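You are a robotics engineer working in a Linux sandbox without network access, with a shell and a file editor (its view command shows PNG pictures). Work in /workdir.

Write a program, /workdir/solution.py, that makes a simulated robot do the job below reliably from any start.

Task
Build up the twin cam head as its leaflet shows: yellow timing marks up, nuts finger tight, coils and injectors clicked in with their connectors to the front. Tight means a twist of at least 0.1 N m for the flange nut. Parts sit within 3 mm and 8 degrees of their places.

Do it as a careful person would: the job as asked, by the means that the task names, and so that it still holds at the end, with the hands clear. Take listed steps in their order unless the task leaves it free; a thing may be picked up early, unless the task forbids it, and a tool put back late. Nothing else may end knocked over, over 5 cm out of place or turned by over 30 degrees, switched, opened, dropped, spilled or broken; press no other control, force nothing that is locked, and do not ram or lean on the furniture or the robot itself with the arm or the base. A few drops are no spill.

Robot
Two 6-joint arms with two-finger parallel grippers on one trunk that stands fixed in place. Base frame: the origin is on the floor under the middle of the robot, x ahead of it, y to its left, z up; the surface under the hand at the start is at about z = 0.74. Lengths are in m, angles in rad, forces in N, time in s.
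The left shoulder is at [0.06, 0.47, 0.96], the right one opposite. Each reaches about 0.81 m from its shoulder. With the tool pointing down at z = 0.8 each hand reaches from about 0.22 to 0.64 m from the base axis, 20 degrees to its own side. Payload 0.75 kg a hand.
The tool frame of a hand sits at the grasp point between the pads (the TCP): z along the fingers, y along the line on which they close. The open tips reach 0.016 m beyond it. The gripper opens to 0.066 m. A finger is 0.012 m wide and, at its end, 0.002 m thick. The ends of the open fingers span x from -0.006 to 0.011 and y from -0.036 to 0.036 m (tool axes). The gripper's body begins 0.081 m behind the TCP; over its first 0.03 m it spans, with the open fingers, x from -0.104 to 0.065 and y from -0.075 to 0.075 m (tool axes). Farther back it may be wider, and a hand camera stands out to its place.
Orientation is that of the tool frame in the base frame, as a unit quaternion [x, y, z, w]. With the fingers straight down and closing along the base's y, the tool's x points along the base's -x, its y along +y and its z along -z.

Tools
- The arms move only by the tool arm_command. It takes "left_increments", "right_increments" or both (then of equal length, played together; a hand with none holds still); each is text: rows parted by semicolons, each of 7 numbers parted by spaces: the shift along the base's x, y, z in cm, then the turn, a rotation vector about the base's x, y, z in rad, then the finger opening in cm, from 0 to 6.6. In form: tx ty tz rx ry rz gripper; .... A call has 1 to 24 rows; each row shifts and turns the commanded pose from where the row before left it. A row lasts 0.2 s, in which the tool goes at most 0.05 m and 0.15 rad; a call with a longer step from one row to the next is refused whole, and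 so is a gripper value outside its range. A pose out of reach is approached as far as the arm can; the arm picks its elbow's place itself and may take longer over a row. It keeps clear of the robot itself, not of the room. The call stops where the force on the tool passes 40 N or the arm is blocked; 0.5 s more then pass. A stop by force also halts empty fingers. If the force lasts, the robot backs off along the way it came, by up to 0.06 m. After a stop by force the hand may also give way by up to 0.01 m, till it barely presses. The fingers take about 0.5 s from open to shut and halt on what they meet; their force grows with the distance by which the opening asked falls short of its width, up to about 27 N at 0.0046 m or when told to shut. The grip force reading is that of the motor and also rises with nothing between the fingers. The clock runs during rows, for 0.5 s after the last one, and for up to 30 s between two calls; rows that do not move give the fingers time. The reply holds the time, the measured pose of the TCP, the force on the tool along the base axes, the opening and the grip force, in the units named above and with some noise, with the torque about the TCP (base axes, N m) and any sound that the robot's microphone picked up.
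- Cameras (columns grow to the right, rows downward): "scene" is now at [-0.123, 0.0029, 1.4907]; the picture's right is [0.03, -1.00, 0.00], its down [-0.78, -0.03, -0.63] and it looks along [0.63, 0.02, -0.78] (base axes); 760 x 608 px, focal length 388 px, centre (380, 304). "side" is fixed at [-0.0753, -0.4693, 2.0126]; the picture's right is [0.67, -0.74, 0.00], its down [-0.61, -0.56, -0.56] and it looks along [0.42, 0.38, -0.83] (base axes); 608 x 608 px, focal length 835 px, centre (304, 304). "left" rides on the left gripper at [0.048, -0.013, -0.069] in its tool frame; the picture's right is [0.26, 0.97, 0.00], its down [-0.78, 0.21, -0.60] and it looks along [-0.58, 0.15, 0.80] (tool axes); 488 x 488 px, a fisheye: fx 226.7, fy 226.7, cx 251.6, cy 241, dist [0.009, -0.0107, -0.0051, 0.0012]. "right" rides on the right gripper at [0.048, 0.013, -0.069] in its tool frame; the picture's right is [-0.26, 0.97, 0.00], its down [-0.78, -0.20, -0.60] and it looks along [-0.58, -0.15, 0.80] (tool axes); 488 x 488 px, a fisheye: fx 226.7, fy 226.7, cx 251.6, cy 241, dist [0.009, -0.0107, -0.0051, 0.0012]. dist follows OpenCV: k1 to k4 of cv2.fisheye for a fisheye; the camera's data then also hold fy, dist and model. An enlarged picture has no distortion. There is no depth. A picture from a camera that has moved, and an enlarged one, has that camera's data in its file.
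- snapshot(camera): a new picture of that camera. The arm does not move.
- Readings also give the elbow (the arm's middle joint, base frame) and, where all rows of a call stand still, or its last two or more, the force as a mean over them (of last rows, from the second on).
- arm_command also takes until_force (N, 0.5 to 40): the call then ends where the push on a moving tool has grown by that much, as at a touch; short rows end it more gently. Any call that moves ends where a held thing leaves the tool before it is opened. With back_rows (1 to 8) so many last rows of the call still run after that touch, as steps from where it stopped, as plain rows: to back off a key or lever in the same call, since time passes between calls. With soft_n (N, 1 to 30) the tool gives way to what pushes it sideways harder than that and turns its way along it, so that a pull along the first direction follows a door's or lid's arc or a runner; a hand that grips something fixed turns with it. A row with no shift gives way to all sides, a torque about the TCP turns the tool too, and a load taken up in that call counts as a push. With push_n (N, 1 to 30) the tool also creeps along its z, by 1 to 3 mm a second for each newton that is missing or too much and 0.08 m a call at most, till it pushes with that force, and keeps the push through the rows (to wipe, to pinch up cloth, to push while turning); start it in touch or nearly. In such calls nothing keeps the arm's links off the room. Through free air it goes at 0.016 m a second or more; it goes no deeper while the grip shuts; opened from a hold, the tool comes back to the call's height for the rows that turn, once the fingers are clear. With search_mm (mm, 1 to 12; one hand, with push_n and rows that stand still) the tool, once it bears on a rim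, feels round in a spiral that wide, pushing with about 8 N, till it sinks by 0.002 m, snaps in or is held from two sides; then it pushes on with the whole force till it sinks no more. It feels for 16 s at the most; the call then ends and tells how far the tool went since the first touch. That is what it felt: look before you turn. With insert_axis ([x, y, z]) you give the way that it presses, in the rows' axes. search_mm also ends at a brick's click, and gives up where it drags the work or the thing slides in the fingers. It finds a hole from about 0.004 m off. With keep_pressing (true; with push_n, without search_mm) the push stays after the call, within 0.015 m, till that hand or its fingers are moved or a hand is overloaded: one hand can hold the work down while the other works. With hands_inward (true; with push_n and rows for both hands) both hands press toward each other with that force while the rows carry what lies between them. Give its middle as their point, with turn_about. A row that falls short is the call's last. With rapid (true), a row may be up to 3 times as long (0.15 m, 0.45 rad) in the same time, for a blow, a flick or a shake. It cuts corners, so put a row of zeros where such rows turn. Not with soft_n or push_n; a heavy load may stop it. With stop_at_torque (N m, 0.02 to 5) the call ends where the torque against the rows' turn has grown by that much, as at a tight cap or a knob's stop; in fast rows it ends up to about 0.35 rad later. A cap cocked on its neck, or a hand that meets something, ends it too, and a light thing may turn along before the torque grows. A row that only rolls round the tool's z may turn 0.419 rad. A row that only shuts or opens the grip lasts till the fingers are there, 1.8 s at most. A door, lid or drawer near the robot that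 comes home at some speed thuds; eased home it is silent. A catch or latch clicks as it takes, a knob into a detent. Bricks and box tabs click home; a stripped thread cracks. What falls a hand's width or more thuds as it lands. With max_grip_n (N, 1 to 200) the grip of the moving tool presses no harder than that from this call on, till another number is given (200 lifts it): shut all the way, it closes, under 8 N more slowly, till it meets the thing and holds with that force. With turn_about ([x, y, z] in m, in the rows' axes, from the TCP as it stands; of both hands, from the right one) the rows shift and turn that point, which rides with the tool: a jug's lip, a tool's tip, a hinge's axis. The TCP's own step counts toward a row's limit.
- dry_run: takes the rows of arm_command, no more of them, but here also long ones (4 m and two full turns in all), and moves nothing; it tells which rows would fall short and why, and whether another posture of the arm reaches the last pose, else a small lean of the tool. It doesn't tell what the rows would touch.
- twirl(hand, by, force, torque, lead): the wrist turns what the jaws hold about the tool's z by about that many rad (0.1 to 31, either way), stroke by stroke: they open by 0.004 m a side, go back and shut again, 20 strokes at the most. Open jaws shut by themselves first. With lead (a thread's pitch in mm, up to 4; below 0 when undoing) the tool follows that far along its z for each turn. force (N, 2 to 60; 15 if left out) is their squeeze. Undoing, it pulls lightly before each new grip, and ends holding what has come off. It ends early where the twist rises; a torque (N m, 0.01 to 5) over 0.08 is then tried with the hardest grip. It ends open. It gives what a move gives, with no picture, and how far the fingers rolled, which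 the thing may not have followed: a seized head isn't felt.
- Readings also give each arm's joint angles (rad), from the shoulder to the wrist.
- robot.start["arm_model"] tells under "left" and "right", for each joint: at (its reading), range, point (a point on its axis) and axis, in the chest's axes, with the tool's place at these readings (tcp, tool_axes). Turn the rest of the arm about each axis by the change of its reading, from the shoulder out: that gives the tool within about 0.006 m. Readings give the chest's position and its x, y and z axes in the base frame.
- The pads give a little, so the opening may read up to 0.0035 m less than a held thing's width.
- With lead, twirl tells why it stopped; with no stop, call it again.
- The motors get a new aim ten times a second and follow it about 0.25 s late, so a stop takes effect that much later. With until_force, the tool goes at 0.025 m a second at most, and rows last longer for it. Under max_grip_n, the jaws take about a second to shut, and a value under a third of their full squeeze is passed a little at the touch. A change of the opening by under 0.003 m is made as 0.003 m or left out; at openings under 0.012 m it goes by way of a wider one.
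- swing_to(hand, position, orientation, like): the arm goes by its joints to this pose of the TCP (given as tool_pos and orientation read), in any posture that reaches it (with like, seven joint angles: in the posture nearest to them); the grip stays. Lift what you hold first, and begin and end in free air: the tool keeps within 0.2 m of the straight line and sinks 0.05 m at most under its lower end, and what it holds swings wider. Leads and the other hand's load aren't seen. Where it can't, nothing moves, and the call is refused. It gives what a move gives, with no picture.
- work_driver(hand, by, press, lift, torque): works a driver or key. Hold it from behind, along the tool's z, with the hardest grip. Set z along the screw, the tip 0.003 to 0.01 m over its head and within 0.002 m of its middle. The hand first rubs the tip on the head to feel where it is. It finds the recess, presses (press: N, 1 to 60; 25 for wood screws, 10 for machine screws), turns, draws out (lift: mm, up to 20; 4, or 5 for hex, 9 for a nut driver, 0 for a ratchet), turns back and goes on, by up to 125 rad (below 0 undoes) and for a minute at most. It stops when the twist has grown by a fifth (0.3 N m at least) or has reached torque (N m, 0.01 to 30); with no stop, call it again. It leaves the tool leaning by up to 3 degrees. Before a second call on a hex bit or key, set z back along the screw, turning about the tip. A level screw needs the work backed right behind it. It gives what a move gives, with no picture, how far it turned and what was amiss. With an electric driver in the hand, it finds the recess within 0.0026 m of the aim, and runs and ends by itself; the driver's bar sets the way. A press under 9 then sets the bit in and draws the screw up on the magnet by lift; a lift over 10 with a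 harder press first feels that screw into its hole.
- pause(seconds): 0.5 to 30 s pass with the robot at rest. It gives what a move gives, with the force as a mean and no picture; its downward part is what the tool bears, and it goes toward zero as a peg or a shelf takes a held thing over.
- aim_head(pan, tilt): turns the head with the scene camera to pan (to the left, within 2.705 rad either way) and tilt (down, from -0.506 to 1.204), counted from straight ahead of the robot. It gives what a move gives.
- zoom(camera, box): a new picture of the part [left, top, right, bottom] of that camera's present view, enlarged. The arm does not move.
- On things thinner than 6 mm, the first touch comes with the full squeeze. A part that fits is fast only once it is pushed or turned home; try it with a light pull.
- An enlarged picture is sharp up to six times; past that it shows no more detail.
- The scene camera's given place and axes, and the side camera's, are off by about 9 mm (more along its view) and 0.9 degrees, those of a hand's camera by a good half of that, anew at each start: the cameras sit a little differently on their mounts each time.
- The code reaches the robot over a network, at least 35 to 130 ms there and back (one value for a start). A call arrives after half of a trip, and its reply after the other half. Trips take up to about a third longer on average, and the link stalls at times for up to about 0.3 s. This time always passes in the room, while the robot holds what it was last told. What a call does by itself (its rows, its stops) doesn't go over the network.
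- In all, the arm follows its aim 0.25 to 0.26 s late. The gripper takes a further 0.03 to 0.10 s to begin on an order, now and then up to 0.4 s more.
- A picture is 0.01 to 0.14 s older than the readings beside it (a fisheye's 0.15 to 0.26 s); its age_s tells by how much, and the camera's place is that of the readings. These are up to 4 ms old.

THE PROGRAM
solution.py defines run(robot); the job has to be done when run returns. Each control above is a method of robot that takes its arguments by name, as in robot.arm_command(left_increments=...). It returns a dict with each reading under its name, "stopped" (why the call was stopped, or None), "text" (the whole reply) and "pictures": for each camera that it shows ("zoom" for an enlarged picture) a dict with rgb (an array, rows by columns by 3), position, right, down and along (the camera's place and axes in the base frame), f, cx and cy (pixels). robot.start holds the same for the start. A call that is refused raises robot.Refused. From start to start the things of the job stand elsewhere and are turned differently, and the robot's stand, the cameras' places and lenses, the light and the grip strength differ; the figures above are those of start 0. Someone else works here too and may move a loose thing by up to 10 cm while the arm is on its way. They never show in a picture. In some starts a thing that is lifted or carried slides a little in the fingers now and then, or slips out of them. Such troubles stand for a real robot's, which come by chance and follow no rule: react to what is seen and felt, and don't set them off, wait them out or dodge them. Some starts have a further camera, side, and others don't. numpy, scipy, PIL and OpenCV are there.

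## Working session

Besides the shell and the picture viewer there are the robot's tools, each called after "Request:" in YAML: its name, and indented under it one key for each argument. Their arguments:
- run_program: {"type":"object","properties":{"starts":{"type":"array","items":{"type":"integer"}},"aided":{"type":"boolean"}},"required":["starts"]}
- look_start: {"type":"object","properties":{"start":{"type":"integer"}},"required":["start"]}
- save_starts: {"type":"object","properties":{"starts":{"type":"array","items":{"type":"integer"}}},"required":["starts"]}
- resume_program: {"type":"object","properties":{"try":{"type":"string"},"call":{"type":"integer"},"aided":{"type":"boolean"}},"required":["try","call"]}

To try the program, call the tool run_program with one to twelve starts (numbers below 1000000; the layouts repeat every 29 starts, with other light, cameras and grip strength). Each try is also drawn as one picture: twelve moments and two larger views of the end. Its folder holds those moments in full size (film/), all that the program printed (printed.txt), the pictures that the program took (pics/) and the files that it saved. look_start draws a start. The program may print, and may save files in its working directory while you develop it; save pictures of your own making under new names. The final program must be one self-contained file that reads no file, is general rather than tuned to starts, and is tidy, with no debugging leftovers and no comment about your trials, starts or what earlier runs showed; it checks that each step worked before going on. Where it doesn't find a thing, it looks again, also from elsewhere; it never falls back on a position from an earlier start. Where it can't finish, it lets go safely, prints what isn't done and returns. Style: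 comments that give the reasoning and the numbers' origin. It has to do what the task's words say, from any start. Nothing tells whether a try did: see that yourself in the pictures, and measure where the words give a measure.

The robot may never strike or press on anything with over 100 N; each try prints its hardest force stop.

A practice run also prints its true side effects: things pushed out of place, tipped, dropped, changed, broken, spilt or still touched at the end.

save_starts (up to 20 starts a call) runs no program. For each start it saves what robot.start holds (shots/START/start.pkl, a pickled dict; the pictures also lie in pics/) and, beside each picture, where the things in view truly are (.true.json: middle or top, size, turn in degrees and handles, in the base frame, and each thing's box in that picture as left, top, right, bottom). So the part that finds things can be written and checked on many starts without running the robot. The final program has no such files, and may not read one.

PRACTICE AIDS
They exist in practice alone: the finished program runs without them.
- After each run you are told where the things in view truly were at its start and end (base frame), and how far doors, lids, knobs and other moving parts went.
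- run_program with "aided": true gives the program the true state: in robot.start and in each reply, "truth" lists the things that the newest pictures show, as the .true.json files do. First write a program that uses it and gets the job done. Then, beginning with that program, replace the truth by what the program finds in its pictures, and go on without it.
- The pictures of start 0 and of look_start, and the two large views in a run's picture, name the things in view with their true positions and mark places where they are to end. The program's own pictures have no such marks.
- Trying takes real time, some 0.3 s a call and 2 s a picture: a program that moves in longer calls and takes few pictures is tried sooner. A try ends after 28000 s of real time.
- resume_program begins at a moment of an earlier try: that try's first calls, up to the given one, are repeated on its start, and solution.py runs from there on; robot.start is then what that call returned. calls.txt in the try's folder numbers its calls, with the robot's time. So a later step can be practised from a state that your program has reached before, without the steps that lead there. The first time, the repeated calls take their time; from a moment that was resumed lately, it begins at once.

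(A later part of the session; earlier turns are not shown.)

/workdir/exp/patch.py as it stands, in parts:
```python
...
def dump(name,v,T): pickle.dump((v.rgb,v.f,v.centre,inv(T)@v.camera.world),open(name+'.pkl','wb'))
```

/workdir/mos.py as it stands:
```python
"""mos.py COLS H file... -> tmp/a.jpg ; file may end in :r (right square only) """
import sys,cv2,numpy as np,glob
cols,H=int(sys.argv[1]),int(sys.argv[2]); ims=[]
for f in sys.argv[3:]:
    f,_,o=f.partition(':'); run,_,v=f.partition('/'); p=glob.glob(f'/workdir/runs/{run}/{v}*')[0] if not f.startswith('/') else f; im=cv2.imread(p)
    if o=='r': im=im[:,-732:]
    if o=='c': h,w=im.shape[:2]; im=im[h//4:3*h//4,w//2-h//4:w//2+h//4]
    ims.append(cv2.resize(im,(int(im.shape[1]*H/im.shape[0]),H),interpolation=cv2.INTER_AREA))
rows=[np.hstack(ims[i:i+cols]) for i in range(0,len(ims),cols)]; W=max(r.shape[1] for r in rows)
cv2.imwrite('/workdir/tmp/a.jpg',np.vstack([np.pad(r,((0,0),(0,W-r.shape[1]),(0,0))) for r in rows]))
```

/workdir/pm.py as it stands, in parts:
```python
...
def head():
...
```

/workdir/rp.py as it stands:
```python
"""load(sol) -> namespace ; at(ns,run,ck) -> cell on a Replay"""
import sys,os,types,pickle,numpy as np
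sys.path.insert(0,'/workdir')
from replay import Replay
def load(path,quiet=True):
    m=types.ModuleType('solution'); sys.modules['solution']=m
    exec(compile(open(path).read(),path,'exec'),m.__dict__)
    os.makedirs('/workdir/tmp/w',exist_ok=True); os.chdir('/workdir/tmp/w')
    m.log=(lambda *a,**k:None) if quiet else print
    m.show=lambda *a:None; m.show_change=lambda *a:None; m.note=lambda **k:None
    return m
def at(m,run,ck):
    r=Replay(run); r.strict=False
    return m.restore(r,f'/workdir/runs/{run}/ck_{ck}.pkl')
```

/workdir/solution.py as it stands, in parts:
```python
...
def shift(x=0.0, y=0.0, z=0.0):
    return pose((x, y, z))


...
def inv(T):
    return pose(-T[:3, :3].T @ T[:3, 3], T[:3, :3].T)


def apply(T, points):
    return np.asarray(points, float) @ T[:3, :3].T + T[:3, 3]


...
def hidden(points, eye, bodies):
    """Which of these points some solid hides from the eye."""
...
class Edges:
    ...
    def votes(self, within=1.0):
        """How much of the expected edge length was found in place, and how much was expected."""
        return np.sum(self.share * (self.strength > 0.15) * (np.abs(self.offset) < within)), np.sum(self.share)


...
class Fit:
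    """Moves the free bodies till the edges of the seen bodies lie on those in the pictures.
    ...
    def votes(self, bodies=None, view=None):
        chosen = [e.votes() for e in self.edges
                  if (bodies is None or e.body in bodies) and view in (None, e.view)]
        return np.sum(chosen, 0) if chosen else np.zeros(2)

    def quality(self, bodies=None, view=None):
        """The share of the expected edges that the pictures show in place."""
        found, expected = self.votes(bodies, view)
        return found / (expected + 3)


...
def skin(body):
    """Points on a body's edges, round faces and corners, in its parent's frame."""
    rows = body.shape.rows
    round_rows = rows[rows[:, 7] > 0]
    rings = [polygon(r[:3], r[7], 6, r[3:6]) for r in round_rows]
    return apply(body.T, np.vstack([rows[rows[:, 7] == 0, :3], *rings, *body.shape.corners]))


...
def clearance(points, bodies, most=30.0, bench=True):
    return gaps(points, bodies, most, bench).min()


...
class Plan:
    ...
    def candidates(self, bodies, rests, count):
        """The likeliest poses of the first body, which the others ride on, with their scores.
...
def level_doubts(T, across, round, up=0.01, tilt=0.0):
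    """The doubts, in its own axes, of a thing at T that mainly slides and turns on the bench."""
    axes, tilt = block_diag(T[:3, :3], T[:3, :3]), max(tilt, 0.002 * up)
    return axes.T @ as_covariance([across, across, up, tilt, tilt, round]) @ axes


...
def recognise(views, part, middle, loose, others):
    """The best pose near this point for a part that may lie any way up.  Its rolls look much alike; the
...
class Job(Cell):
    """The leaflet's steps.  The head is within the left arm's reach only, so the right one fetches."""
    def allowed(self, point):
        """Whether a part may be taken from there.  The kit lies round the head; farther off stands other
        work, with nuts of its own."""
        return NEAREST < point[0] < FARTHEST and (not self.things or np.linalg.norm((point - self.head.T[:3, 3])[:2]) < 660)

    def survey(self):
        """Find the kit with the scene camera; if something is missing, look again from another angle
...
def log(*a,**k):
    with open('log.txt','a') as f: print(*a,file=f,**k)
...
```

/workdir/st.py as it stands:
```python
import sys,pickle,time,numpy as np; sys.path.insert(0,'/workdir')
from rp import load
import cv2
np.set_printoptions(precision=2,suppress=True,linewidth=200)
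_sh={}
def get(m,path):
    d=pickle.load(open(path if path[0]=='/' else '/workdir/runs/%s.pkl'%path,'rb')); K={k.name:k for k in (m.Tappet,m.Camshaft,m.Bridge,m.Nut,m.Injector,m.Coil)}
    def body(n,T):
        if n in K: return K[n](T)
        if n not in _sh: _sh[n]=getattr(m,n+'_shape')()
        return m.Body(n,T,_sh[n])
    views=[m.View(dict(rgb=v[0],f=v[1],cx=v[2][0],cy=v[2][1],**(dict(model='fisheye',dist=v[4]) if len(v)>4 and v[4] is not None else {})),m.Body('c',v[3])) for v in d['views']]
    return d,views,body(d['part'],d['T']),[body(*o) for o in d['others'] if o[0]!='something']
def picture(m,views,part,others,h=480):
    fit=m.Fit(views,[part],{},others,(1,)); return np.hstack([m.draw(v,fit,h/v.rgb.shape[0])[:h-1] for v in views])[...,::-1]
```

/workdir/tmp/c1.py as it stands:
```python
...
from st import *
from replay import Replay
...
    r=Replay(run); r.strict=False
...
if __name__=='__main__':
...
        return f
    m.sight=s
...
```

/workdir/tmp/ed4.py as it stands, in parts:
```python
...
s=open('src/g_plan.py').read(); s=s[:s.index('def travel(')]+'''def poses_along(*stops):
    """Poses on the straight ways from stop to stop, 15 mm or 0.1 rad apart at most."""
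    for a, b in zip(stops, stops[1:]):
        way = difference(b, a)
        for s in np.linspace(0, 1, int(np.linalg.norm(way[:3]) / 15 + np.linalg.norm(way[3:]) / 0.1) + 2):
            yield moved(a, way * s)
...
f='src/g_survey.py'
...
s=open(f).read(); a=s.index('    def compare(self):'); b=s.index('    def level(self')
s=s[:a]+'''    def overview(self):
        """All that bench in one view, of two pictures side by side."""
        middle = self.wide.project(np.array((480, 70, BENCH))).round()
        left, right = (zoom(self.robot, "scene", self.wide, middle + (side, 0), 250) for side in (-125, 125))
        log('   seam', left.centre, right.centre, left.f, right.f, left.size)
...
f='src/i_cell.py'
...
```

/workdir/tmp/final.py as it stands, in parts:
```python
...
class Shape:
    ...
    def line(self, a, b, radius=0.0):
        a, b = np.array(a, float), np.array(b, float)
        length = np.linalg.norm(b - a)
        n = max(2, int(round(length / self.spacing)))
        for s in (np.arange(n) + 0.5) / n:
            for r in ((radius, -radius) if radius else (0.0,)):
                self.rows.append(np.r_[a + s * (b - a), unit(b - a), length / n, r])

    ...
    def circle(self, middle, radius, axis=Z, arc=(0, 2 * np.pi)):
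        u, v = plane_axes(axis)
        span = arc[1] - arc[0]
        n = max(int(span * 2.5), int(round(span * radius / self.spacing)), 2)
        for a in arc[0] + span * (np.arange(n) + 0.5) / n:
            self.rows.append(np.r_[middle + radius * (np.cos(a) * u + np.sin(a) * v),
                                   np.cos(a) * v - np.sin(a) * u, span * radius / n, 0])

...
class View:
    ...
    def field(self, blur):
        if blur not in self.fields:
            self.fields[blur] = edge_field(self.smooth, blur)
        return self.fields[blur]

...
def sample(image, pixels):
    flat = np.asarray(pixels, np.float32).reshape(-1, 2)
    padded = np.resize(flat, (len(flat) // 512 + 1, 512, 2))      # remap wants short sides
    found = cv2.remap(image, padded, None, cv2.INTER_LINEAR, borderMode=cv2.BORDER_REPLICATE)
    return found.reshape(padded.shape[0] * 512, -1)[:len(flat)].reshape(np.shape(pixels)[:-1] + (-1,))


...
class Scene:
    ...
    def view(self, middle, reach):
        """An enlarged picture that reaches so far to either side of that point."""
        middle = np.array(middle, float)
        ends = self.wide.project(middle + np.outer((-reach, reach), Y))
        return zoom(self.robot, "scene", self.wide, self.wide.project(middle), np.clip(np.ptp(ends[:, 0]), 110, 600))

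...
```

```bash
cd /workdir && grep -n "TROUBLE\|STOPPED\|REFUSED\|SHORT" runs/066_*/log.txt | cut -c6-170; head -30 runs/066_start117/log.txt | cut -c1-150
```

```text
066_start101/log.txt:356:   sighted left 1 0.56 found 48 surprise 165 [-9.45  5.46  0.28  0.98  0.74 -1.85] REFUSED
066_start116/log.txt:530:TROUBLE the fingers do not get to the nut 
066_start116/log.txt:738:   sighted right 0 0.77 found 50 surprise 16 [-1.67  0.81  0.43 -0.58  0.14  0.53] REFUSED
066_start116/log.txt:739:   sighted right 1 0.77 found 47 surprise 20 [-1.98  1.79  0.52 -0.34  0.18  0.79] REFUSED
066_start117/log.txt:700:TROUBLE the nut is not where it was 
066_start117/log.txt:835:TROUBLE no hand can get at the nut 
066_start117/log.txt:864:TROUBLE no hand can get at the nut 
066_start117/log.txt:885:TROUBLE the nut slipped out of the fingers 
066_start117/log.txt:924:TROUBLE the nut is not where it was 
066_start117/log.txt:953:TROUBLE no hand can get at the nut 
066_start117/log.txt:986:TROUBLE no hand can get at the nut 
066_start117/log.txt:1011:TROUBLE no hand can get at the nut 
066_start117/log.txt:1036:TROUBLE no hand can get at the nut 
066_start117/log.txt:1065:TROUBLE no hand can get at the nut 
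066_start117/log.txt:1094:TROUBLE no hand can get at the nut 
066_start117/log.txt:1119:TROUBLE no hand can get at the nut 
066_start117/log.txt:1145:TROUBLE no hand can get at the nut 
066_start117/log.txt:1168:TROUBLE no hand can get at the nut 
066_start117/log.txt:1185:TROUBLE the nut is nowhere to be seen 
066_start34/log.txt:358:TROUBLE the camshaft slipped out of the fingers 
066_start34/log.txt:490:TROUBLE the bridge slipped out of the fingers 
066_start34/log.txt:564:   STOPPED stopped in row 2 (left hand): the force on the tool passed its limit at 40 N (the readings are from after the stop); the commanded
066_start34/log.txt:1049:TROUBLE the injector slipped out of the fingers 
066_start90/log.txt:142:TROUBLE the left arm is at the end of its reach 
066_start90/log.txt:642:TROUBLE the nut is not where it was 
066_start90/log.txt:1034:TROUBLE the injector does not go in 
066_start93/log.txt:297:TROUBLE the camshaft slipped out of the fingers 
066_start93/log.txt:383:   SHORT
066_start93/log.txt:509:   sighted left 1 0.57 found 90 surprise 88 [-7.49  1.1  -3.22  0.21  0.6  -0.07] REFUSED
066_start93/log.txt:609:TROUBLE the nut is not where it was 
level head 0.86 [581.82 132.84 740.     0.     0.     0.57]
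level tray 0.87 [537.85 409.62 740.    -0.    -0.     0.51]
level stand 0.87 [642.   410.48 740.    -0.    -0.     0.41]
level cradle 0.88 [ 640.89 -178.2   740.     -0.      0.      0.49]
found bridge [ 556.71 -137.52  740.     -0.     -0.    -89.97]
found bridge [ 430.73 -155.02  740.     -0.     -0.     55.02]
found nut [ 370.   -285.69  740.     -0.     -0.     18.19]
found nut [ 543.03 -243.94  740.     -0.     -0.     13.21]
found nut [ 540.65 -296.67  740.     -0.     -0.     -4.45]
found nut [754.9  401.8  740.    -0.    -0.   -15.68]
band 125.09984 209.28557
band 217.66989 118.60489
   seam [845.1 252.3] [ 85.1 252.3] 1039.5 1039.5 [760 608]
   sighted left 0 0.88 found 472 surprise 1 [13.43  0.87 -3.74  0.17  0.61 -2.19] 
sight 0.88 [-12.81   5.57   0.1   -0.48   0.82   2.08]
   sighted left 0 0.81 found 784 surprise 1 [-0.61 -3.84 -0.84  0.25 -0.02  0.02] 
sight 0.81 [-1.91 -3.33  1.02 -0.17  0.08 -0.16]
   sighted left 0 0.80 found 498 surprise 1 [ 0.84  0.5  -0.34 -0.37 -0.08  0.09] 
sight 0.8 [-0.24  0.94 -0.35  0.18 -0.28  0.19]
   sighted right 0 0.87 found 570 surprise 1 [-1.65 13.92 -5.47 -0.34 -1.29  2.08] 
sight 0.87 [-11.08   8.63   5.51   1.96   0.12  -1.51]
   sighted right 0 0.82 found 363 surprise 1 [-0.72 -1.14  1.06 -0.28 -0.07 -0.09] 
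sight 0.82 [ 1.36 -0.82 -0.64  0.23 -0.01  0.2 ]
   sighted right 0 0.78 found 380 surprise 1 [ 1.46  2.32 -0.83 -0.49 -0.05 -0.1 ] 
sight 0.78 [-2.69  0.97 -0.26  0.3   0.14  0.38]
== checkpoint cal call 41
===== fit_tappet [ 45. -62.  71.] attempt 0 t 70.9 call 41
   seam [845.1 252.3] [ 85.1 252.3] 1039.5 1039.5 [760 608]
 grasp tappet left merit 0.68 tool [ 0.64  0.   -0.77] [ 3.06  0.   17.57]
 grasp tappet left merit 0.61 tool [ 0.64  0.   -0.77] [ 3.06  0.   17.57]
```

```bash
cd /workdir && cat tmp/c1.py replay.py; ls runs/066_start117/pics | head -20; sed -n 815,930p runs/066_start117/log.txt | grep -v "sighted\|guess\|seam" | cut -c1-170
```

```text
import sys,resource,time; sys.path.insert(0,'/workdir')
from st import *
from replay import Replay
def fresh(run):
    r=Replay(run); r.strict=False
    d=pickle.load(open(r.dir+'/log.pkl','rb'))[0]
    d['pictures']={k:dict(p,rgb=cv2.imread(f'{r.dir}/pics/000_{k}.png')[...,::-1].copy()) for k,p in d['pictures'].items()}
    r.start=d; return r
if __name__=='__main__':
    m=load('/workdir/solution.py',quiet=False); print('loaded',rss())
    r=fresh(sys.argv[1]); c=m.Job(r); t=time.time(); c.survey(); print('survey',rss(),time.time()-t)
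    m.Logged=Replay; m.checkpoint(c,'surv')
    _s=m.sight; ims=[]
    def s(arm,marks,view):
        a=m.draw(view,m.Fit([view],marks+arm.fingers,{},[],(1,)),1.3); f=_s(arm,marks,view)
        if arm.side=='right': ims.append(np.hstack([a,m.draw(view,m.Fit([view],marks,{},arm.fingers,(1,)),1.3)])); print(f and f.votes())
        return f
    m.sight=s
    try: c.calibrate()
    except Exception as e: print(e)
    print('cal',rss()); cv2.imwrite('/workdir/tmp/a.jpg',np.hstack([i[:,634:] for i in ims[:3]])[...,::-1])
"""Replays a try's recorded replies."""
import pickle,cv2,numpy as np,os
class Replay:
    def __init__(s,run,n=0):
        s.dir=f'/workdir/runs/{run}'; s.L={d['n']:d for d in pickle.load(open(s.dir+'/log.pkl','rb'))[1:]}; s.first=min(s.L)-1; s.n=n
        fs=sorted((f for f in os.listdir(s.dir+'/pics') if f.endswith('png') and not f.startswith('000_')),key=lambda f:int(f.split('_')[0])); ks=[n for n in sorted(s.L) if s.L[n]['pictures']]; s.F=dict(zip(ks[::-1],fs[::-1]))
        s.start={'truth':1}; s.Refused=Exception; s.strict=True
    def __getattr__(s,name):
        if name.startswith('_'): raise AttributeError(name)
        def call(**kw):
            s.n+=1; d=dict(s.L[s.n]); assert d['call']==name,(s.n,d['call'],name)
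            if s.strict and name=='arm_command': assert all(len(d['kw'].get(k,''))//12==len(v)//12 for k,v in kw.items() if k.endswith('ments')),(s.n,kw,d['kw'])
            d['pictures']={k:dict(p,rgb=cv2.imread(f'{s.dir}/pics/{s.F[s.n]}')[...,::-1].copy()) for k,p in d['pictures'].items()}
            return d
        return call
000_left.json
000_left.png
000_right.json
000_right.png
000_scene.json
000_scene.png
000_side.json
000_side.png
005_scene.json
005_scene.png
006_zoom.json
006_zoom.png
007_zoom.json
007_zoom.png
008_zoom.json
008_zoom.png
009_zoom.json
009_zoom.png
011_zoom.json
011_zoom.png
   [site1055]   trials 0.00 0.42 0.00 0.00 0.00 0.29 0.32 0.38
  [v110]   site [645.11 225.64 878.  ] 31 -> 0.46 [652.6  227.39 873.47] lean 166
   [site1067]   trials 0.30 0.35 0.45 0.34 0.18 0.21 0.25 0.19
  [v111]   site [501.2  223.24 850.  ] 17 -> 0.45 [504.86 212.03 859.64] lean 88
   [site1078]   trials 0.01 0.00 0.00 0.00 0.00 0.00 0.00 0.00
  [v112]   site [395.66 -56.74 754.  ] 22 -> 0.00 [422.37 -48.64 750.98] lean 128
   [site1089]   trials 0.09 0.40 0.73 0.41 0.19 0.31 0.43 0.23
  [v113]   site [740.  409.9 754. ] 140 -> 0.75 [748.26 364.68 746.05] lean 114
  FOUND nut 0.75 True [748.26 364.68 746.05] z [ 0.02 -0.91 -0.41] 
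 strokes (np.float64(0.9524999999999999), 20) 105.0
 grasp nut left merit inf tool [ 0.34  0.   -0.94] [3.72 0.   5.59]
 grasp nut left merit -1.07 tool [ 0.34  0.   -0.94] [3.72 0.   5.59]
 grasp nut right merit -1.03 tool [ 0.  0. -1.] [0.  0.  5.5]
TROUBLE no hand can get at the nut 
===== fit_nut [-70.  95. 135.] attempt 1 t 2084.5 call 1090
== checkpoint case1093 call 1093
   [site1102]   trials 0.22 0.40 0.41 0.22 0.19 0.22 0.35 0.22
  [v114]   site [748.26 364.68 746.05] 20 -> 0.43 [733.4  372.45 745.59] lean 62
   [site1113]   trials 0.00 0.00 0.39 0.00 0.00 0.31 0.33 0.31
  [v115]   site [645.11 225.64 878.  ] 31 -> 0.40 [648.79 227.74 876.76] lean 167
   [site1124]   trials 0.32 0.26 0.25 0.32 0.46 0.17 0.22 0.00
  [v116]   site [501.2  223.24 850.  ] 17 -> 0.47 [504.35 211.32 863.09] lean 88
   [site1135]   trials 0.00 0.00 0.00 0.00 0.01 0.00 0.00 0.00
  [v117]   site [395.66 -56.74 754.  ] 22 -> 0.00 [401.69 -76.1  750.93] lean 91
   [site1146]   trials 0.42 0.57 0.49 0.47 0.37 0.52 0.37 0.33
  [v118]   site [748.26 364.68 754.  ] 140 -> 0.59 [784.91 246.69 748.25] lean 61
  FOUND nut 0.59 True [784.91 246.69 748.25] z [0.3  0.82 0.48] 
 strokes (np.float64(0.9524999999999999), 20) 105.0
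 grasp nut left merit inf tool [ 0.34  0.   -0.94] [3.72 0.   5.59]
 grasp nut left merit -1.02 tool [ 0.34  0.   -0.94] [3.72 0.   5.59]
 grasp nut right merit -1.03 tool [ 0.  0. -1.] [0.  0.  5.5]
TROUBLE no hand can get at the nut 
===== fit_nut [-70.  95. 135.] attempt 2 t 2189.4 call 1147
== checkpoint case1150 call 1150
   [site1161]   trials 0.00 0.00 0.00 0.67 0.00 0.32 0.00 0.00
  [v119]   site [640.84 224.28 882.  ] 31 -> 0.67 [653.3  226.84 873.71] lean 5
  FOUND nut 0.67 True [653.3  226.84 873.71] z [-0.08  0.03  1.  ] 
 strokes (np.float64(0.9524999999999999), 20) 105.0
 grasp nut left merit inf tool [ 0.34  0.   -0.94] [3.72 0.   5.59]
 grasp nut left merit 0.60 tool [ 0.34  0.   -0.94] [3.72 0.   5.59]
 grasp nut left merit 0.60 tool [ 0.34  0.   -0.94] [3.72 0.   5.59]
 grasp nut right merit -1.02 tool [ 0.  0. -1.] [0.  0.  5.5]
 righting nut left -2 340 42 merit 0.60 tool [ 0.45 -0.2  -0.87] closing [0.41 0.91 0.  ] at [0.33 0.57 5.52] lean 5
  [v120]  look nut marks 0.74 part 0.64 0.64 [-0.21 -1.56  1.6   0.84  0.8  -2.57] hand [-0.17 -0.11 -0.02 -0.   -0.29 -0.01]
  at [-0.52 -0.6   0.46  0.31  0.78  0.48]
  grip 12.3 [-0.23 -0.28  0.36  0.45  0.69  0.59] 25.8
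   LOST nut [654.07 225.95 898.61   4.05  -6.07 -86.56] stopped in row 9 (left hand): the held thing left the tool; the commanded pose is now the measured one None t 2243
TROUBLE the nut slipped out of the fingers 
===== fit_nut [-70.  95. 135.] attempt 3 t 2243.5 call 1172
   changed nut [651.51 226.84 875.17] 1.00
== checkpoint case1175 call 1175
   [site1184]   trials 0.00 0.00 0.00 0.00 0.00 0.00 0.00 0.28
  [v121]   site [640.84 224.28 882.  ] 31 -> 0.00 [630.75 233.48 875.83] lean 50
   [site1195]   trials 0.00 0.00 0.00 0.00 0.38 0.28 0.32 0.33
  [v122]   site [651.51 226.84 875.17] 20 -> 0.38 [653.27 227.84 873.35] lean 166
   [site1206]   trials 0.27 0.24 0.40 0.00 0.00 0.17 0.29 0.24
  [v123]   site [501.2  223.24 850.  ] 17 -> 0.44 [504.45 209.99 863.58] lean 88
   [site1217]   trials 0.00 0.00 0.01 0.00 0.00 0.00 0.00 0.00
  [v124]   site [395.66 -56.74 754.  ] 22 -> 0.00 [423.59 -51.98 742.56] lean 136
   [site1228]   trials 0.32 0.00 0.00 0.29 0.32 0.29 0.46 0.31
  [v125]   site [651.51 226.84 838.  ] 120 -> 0.46 [620.92 333.71 840.28] lean 70
   [site1239]   trials 0.37 0.37 0.00 0.38 0.32 0.00 0.40 0.00
  [v126]   site [651.51 226.84 754.  ] 140 -> 0.43 [771.23 164.57 751.62] lean 70
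  FOUND nut 0.46 True [620.92 333.71 840.28] z [0.94 0.04 0.34] 
 strokes (np.float64(0.9524999999999999), 20) 105.0
 grasp nut left merit inf tool [ 0.34  0.   -0.94] [3.72 0.   5.59]
 grasp nut left merit -1.03 tool [ 0.34  0.   -0.94] [3.72 0.   5.59]
 grasp nut right merit -1.05 tool [ 0.  0. -1.] [0.  0.  5.5]
 righting nut left 82 172 12 merit 0.25 tool [ 0.3  -0.05 -0.95] closing [-0.02  1.   -0.06] at [ 0.81 -1.41  6.94] lean 70
  [v127]  look nut marks 0.78 part 0.20 0.26 [-0.11 -0.27 -0.34 -0.99  0.02 -1.13] hand [ 0.03  0.03 -0.05  0.02  0.04 -0.01]
TROUBLE the nut is not where it was 
===== fit_nut [-70.  95. 135.] attempt 4 t 2374.9 call 1244
== checkpoint case1247 call 1247
   [site1256]   trials 0.00 0.00 0.00 0.00 0.00 0.00 0.00 0.00
```

```bash
cd /workdir && for d in runs/066_*; do [ $d != runs/066_start117 ] && find $d/pics -name "*.png" | awk -F/ '{split($NF,a,"_"); if (a[1]+0>12) print}' | xargs rm -f; done; python3 mos.py 2 600 /workdir/runs/066_start117/pics/007_zoom.png /workdir/runs/066_start117/pics/009_zoom.png; cp tmp/a.jpg tmp/b.jpg; python3 mos.py 1 400 066_start117/v113 066_start117/v118 066_start117/v119
```

```text
(no output)
```

View /workdir/tmp/b.jpg

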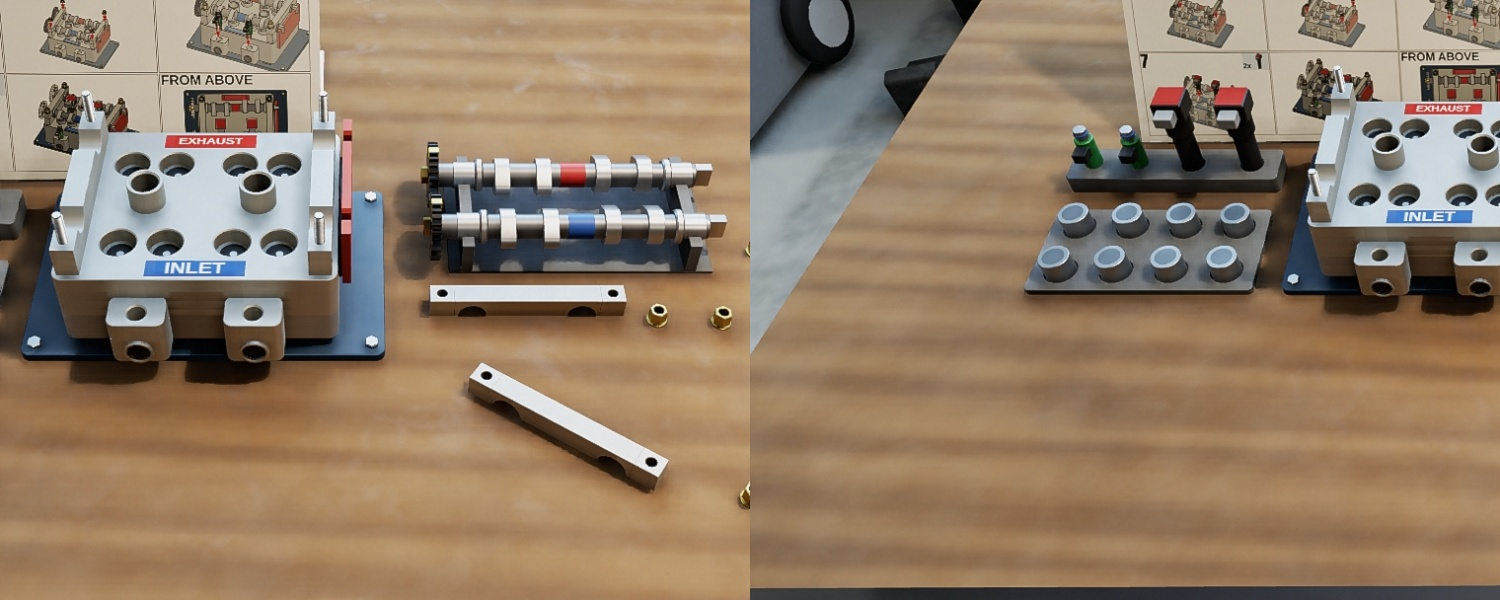

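View /workdir/tmp/a.jpg

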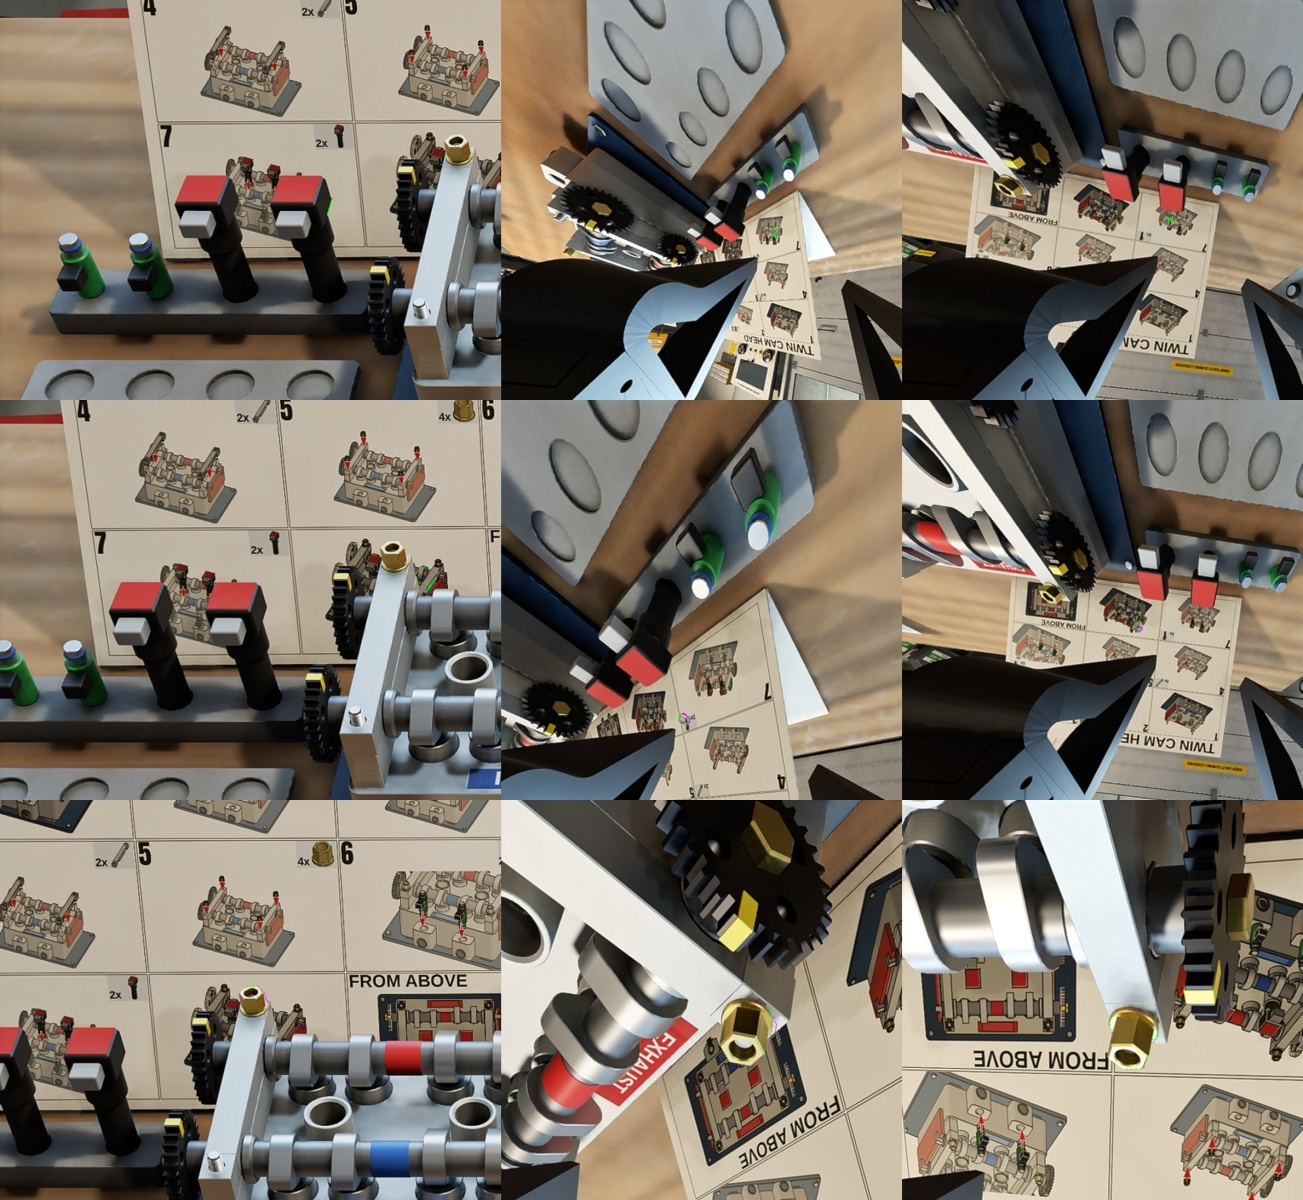

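```bash
cd /workdir && cat > tmp/c2.py <<'EOF'
import sys,time,glob,os,pickle,cv2,numpy as np; sys.path.insert(0,'/workdir')
from rp import *
class Rep:
    def __init__(s,run):
        s.dir=run; s.L=pickle.load(open(run+'/log.pkl','rb')); s.n=0; s.Refused=KeyError
        fs=sorted((f for f in os.listdir(run+'/pics') if f.endswith('png') and not f.startswith('000_')),key=lambda f:int(f.split('_')[0]))
        s.F=dict(zip([d['n'] for d in s.L[1:] if d['pictures']],fs))
        d=dict(s.L[0]); d['pictures']={k:dict(p,rgb=cv2.imread(f'{run}/pics/000_{k}.png')[...,::-1].copy()) for k,p in d['pictures'].items()}; s.start=d
    def __getattr__(s,name):
        if name.startswith('_'): raise AttributeError(name)
        def call(**kw):
            s.n+=1; d=dict(s.L[s.n]); assert d['call']==name,(s.n,d['call'],name)
            d['pictures']={k:dict(p,rgb=cv2.imread(f'{s.dir}/pics/{s.F[s.n]}')[...,::-1].copy()) for k,p in d['pictures'].items()}
            return d
        return call
if __name__=='__main__':
  m=load('/workdir/solution.py')
  _l=m.locate
  class Stop(Exception): pass
  def locate(plans,bodies,rests,others,allowed,*a,**k):
    if bodies[0].name!='nut': return _l(plans,bodies,rests,others,allowed,*a,**k)
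    first,views=bodies[0],[p.view for p in plans]; tried=[]
    for sc,first.T in sorted((x for p in plans for x in p.candidates(bodies,rests,80)),key=lambda c:-c[0]):
        pts=m.skin(first); mid=pts.mean(0)
        if len(tried)<10 and allowed(mid) and all(np.linalg.norm(mid-p)>6 for p in tried) and not m.hidden(mid[None],views[0].camera.T[:3,3],others)[0] and m.clearance(pts,others,0,bench=False)>-2.5:
            tried.append(mid); f=m.Fit(views,bodies,{first:m.level_doubts(first.T,3,0.1)},others,(4,2.5,1.5,1,1))
            print('   ',m.apply(m.shift(595,125,740)@m.inv(c.head.T),first.T[:3,3])[:2].round(),'score %.2f q %.2f n %.0f'%(sc,f.quality(),f.votes()[1]))
    raise Stop
  m.locate=locate
  for run in sys.argv[1:]:
    print(run); c=m.Job(Rep('/workdir/runs/'+run))
    try: c.survey()
    except Stop: pass
EOF
python3 tmp/c2.py 066_start117 066_start90 066_start34
```

```text
066_start117
    [ 543. -244.] score 0.45 q 0.67 n 77
    [ 541. -297.] score 0.45 q 0.65 n 79
    [ 370. -286.] score 0.43 q 0.68 n 57
    [ 621. -343.] score 0.42 q 0.64 n 39
    [752. 465.] score 0.30 q 0.30 n 30
    [728. 456.] score 0.29 q 0.34 n 37
    [603. -81.] score 0.28 q 0.32 n 28
    [755. 402.] score 0.27 q 0.64 n 34
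    [718. 452.] score 0.25 q 0.32 n 38
    [729. 399.] score 0.25 q 0.46 n 35
066_start90
    [ 562. -177.] score 0.52 q 0.71 n 79
    [ 560. -288.] score 0.50 q 0.72 n 78
    [ 471. -276.] score 0.49 q 0.69 n 83
    [ 495. -322.] score 0.45 q 0.72 n 49
    [676. -79.] score 0.38 q 0.49 n 26
    [711.   1.] score 0.34 q 0.46 n 29
    [723.   2.] score 0.31 q 0.41 n 32
    [733.  -0.] score 0.31 q 0.49 n 33
    [705.   2.] score 0.31 q 0.43 n 27
    [ 601. -293.] score 0.27 q 0.45 n 57
066_start34
    [ 502. -220.] score 0.44 q 0.69 n 81
    [ 507. -340.] score 0.44 q 0.51 n 40
    [ 553. -219.] score 0.44 q 0.72 n 77
    [ 410. -129.] score 0.43 q 0.66 n 87
    [676. -79.] score 0.36 q 0.41 n 26
    [ 564. -225.] score 0.27 q 0.37 n 77
    [712. 369.] score 0.24 q 0.20 n 30
    [712. 434.] score 0.24 q 0.14 n 32
    [ 512. -225.] score 0.24 q 0.33 n 78
    [626. 508.] score 0.24 q 0.25 n 39
```

```bash
cd /workdir && ls runs/*/site*.pkl | wc -l; ls runs/*/site*.pkl | cut -d/ -f2 | cut -c1-3 | sort | uniq -c; cat st.py st1.py | head -70; nproc
```

```text
780
      1 057
      6 058
    449 060
     74 061
      2 062
    118 063
     16 064
     26 065
     88 066
import sys,pickle,time,numpy as np; sys.path.insert(0,'/workdir')
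from rp import load
import cv2
np.set_printoptions(precision=2,suppress=True,linewidth=200)
_sh={}
def get(m,path):
    d=pickle.load(open(path if path[0]=='/' else '/workdir/runs/%s.pkl'%path,'rb')); K={k.name:k for k in (m.Tappet,m.Camshaft,m.Bridge,m.Nut,m.Injector,m.Coil)}
    def body(n,T):
        if n in K: return K[n](T)
        if n not in _sh: _sh[n]=getattr(m,n+'_shape')()
        return m.Body(n,T,_sh[n])
    views=[m.View(dict(rgb=v[0],f=v[1],cx=v[2][0],cy=v[2][1],**(dict(model='fisheye',dist=v[4]) if len(v)>4 and v[4] is not None else {})),m.Body('c',v[3])) for v in d['views']]
    return d,views,body(d['part'],d['T']),[body(*o) for o in d['others'] if o[0]!='something']
def picture(m,views,part,others,h=480):
    fit=m.Fit(views,[part],{},others,(1,)); return np.hstack([m.draw(v,fit,h/v.rgb.shape[0])[:h-1] for v in views])[...,::-1]
import re,glob,sys,numpy as np,collections
R=collections.defaultdict(list)
for f in sum([glob.glob(f'runs/{r}_start*/log.txt') for r in sys.argv[1:]],[]):
    for l in open(f):
        if l.startswith('====='):
            step=l.split()[1]; m=re.findall(r'-?[\d.]+',l[l.index(step)+len(step):l.index('attempt')])
            if step=='click_in': step+=m[2]
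            p=np.array([float(m[0]),float(m[1])]) if len(m)>1 else np.array([0,float(m[0])])
            u=p+(595-60,125-470); u/=np.linalg.norm(u)
        if 'poised' in l: v=np.array(l[l.index('[')+1:l.index(']')].split(),float).reshape(-1,3).mean(0)
        if 'ENTER' in l: R[step].append((v[:2]@u,v[1]*u[0]-v[0]*u[1],'True' in l))
for k,v in R.items():
    v=np.array(v); print(k,len(v),'ok %.2f'%v[:,2].mean(),'| by radial',[(int(((v[:,0]>a)&(v[:,0]<=b)).sum()),round(v[(v[:,0]>a)&(v[:,0]<=b),2].mean(),2)) for a,b in ((-9,-.2),(-.2,.2),(.2,9))],'| by side',[(int(((v[:,1]>a)&(v[:,1]<=b)).sum()),round(v[(v[:,1]>a)&(v[:,1]<=b),2].mean(),2)) for a,b in ((-9,-.2),(-.2,.2),(.2,9))])
2
```

```bash
cd /workdir && cp solution.py tmp/sol066.py && cat > tmp/rs.py <<'EOF'
import sys,glob,os; sys.path.insert(0,'/workdir')
from st import *
m=load(sys.argv[1]); out=sys.argv[2]; k=int(sys.argv[3]); kinds=sys.argv[4].split(',')
fs=sorted(glob.glob('/workdir/runs/06[1-6]*/site*.pkl'))+sorted(glob.glob('/workdir/runs/060*/site*.pkl'))[::3]
R={}
for f in fs[k::2]:
    d,views,part,others=get(m,f)
    if part.name not in kinds or len(views)<2: continue
    t=time.time(); tr=m.recognise(views,part,d['middle'],d['loose'],others); part.T=tr.T
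    at=m.apply(m.shift(595,125,740)@m.inv(d['head']),part.centre); key={'nut':'flange nut'}.get(part.name,part.name)
    ds=[np.linalg.norm(np.array(x['centre'])*1000-at) for x in d['truth'] or [] if key in x['name']]
    R[f]=dict(T=tr.T,q=tr.quality,e=tr.evidence,off=min(ds) if ds else None,name=part.name,at=at,t=time.time()-t)
    pickle.dump(R,open(f'{out}{k}.pkl','wb'))
EOF
python3 - <<'EOF'
import glob,pickle,collections
fs=sorted(glob.glob('/workdir/runs/06[1-6]*/site*.pkl'))+sorted(glob.glob('/workdir/runs/060*/site*.pkl'))[::3]
print(collections.Counter((f[14:17],pickle.load(open(f,'rb'))['part']) for f in fs))
EOF
export OMP_NUM_THREADS=1 OPENBLAS_NUM_THREADS=1; (for k in 0 1; do python3 tmp/rs.py /workdir/tmp/sol066.py /workdir/tmp/rsA $k nut,tappet,bridge,camshaft,injector,coil & done; wait) > tmp/rs.log 2>&1 &
sleep 420; cat tmp/rs.log; python3 -c "
import pickle
print([len(pickle.load(open('/workdir/tmp/rsA%d.pkl'%k,'rb'))) for k in (0,1)])"
```

```text
Counter({('066', 'nut'): 78, ('060', 'injector'): 57, ('060', 'coil'): 50, ('063', 'camshaft'): 48, ('060', 'tappet'): 43, ('063', 'nut'): 41, ('061', 'injector'): 38, ('061', 'coil'): 29, ('063', 'bridge'): 29, ('065', 'camshaft'): 11, ('065', 'bridge'): 8, ('061', 'tappet'): 7, ('064', 'tappet'): 6, ('064', 'camshaft'): 4, ('065', 'nut'): 4, ('066', 'injector'): 4, ('064', 'nut'): 3, ('065', 'tappet'): 3, ('066', 'camshaft'): 3, ('066', 'bridge'): 3, ('062', 'injector'): 2, ('064', 'bridge'): 2, ('064', 'coil'): 1})
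[91, 91]
```

```bash
cd /workdir && sleep 570; python3 -c "
import pickle
print([len(pickle.load(open('/workdir/tmp/rsA%d.pkl'%k,'rb'))) for k in (0,1)])"; cat tmp/rs.log
```

```text
[232, 234]
```

```bash
cd /workdir && while pgrep -f tmp/rs.py >/dev/null; do sleep 5; [ $SECONDS -gt 300 ] && break; done; cat > tmp/rs2.py <<'EOF'
import sys,glob,os; sys.path.insert(0,'/workdir')
from st import *
m=load('/workdir/tmp/sol066.py')
R={}
for k in (0,1): R.update(pickle.load(open('/workdir/tmp/rsA%d.pkl'%k,'rb')))
for f,r in R.items():
    if r['q']<0.3: continue
    d,views,part,others=get(m,f); part.T=r['T']
    fit=m.Fit(views,[part],dict.fromkeys([v.camera for v in views],(1,1,1,0,0,0)),others,(5,3,1.5,1,1))
    cs=[];sh=[];hit=[];per=[]
    for e in fit.edges:
        nx,ny=e.across.T; c=np.sum(m.sample(e.view.field(1),e.pixels)*np.stack([nx*nx-ny*ny,2*nx*ny],1),1)
        cs.append(c); sh.append(e.share); hit.append((e.strength>0.15)*(abs(e.offset)<1)); per.append((c@e.share/(e.share.sum()+3),e.share.sum()))
    cs,sh,hit=map(np.concatenate,(cs,sh,hit))
    r.update(c=cs@sh/(sh.sum()+3),b=(hit*(cs>0.3))@sh/(sh.sum()+3),n=sh.sum(),per=per)
pickle.dump(R,open('/workdir/tmp/rsB.pkl','wb'))
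EOF
python3 tmp/rs2.py; python3 - <<'EOF'
import pickle,numpy as np,cv2
R=pickle.load(open('/workdir/tmp/rsB.pkl','rb')); ims=[]
for name in ('nut','tappet','bridge','camshaft','injector','coil'):
    im=np.full((400,500,3),255,np.uint8); cv2.putText(im,name,(5,20),0,0.7,(0,0,0))
    for v in np.arange(.3,1,.1): cv2.line(im,(int((v-.3)*700),0),(int((v-.3)*700),400),(220,220,220)); cv2.putText(im,'%.1f'%v,(int((v-.3)*700),395),0,.4,(0,0,0))
    for v in np.arange(0,.8,.1): cv2.line(im,(0,int(400-v*500)),(500,int(400-v*500)),(220,220,220)); cv2.putText(im,'%.1f'%v,(470,int(400-v*500)),0,.4,(0,0,0))
    for f,r in R.items():
        if r['name']==name and 'c' in r:
            col=(0,0,255) if '066_start117' in f else (128,128,128) if r['off'] is None else (0,160,0) if r['off']<9 else (0,0,255)
            cv2.circle(im,(int((r['q']-.3)*700),int(400-r['c']*500)),int(1+np.sqrt(r['n'])/8),col,1)
    ims.append(im)
cv2.imwrite('/workdir/tmp/a.png',np.vstack([np.hstack(ims[:3]),np.hstack(ims[3:])]))
EOF
```

```text
(no output)
```

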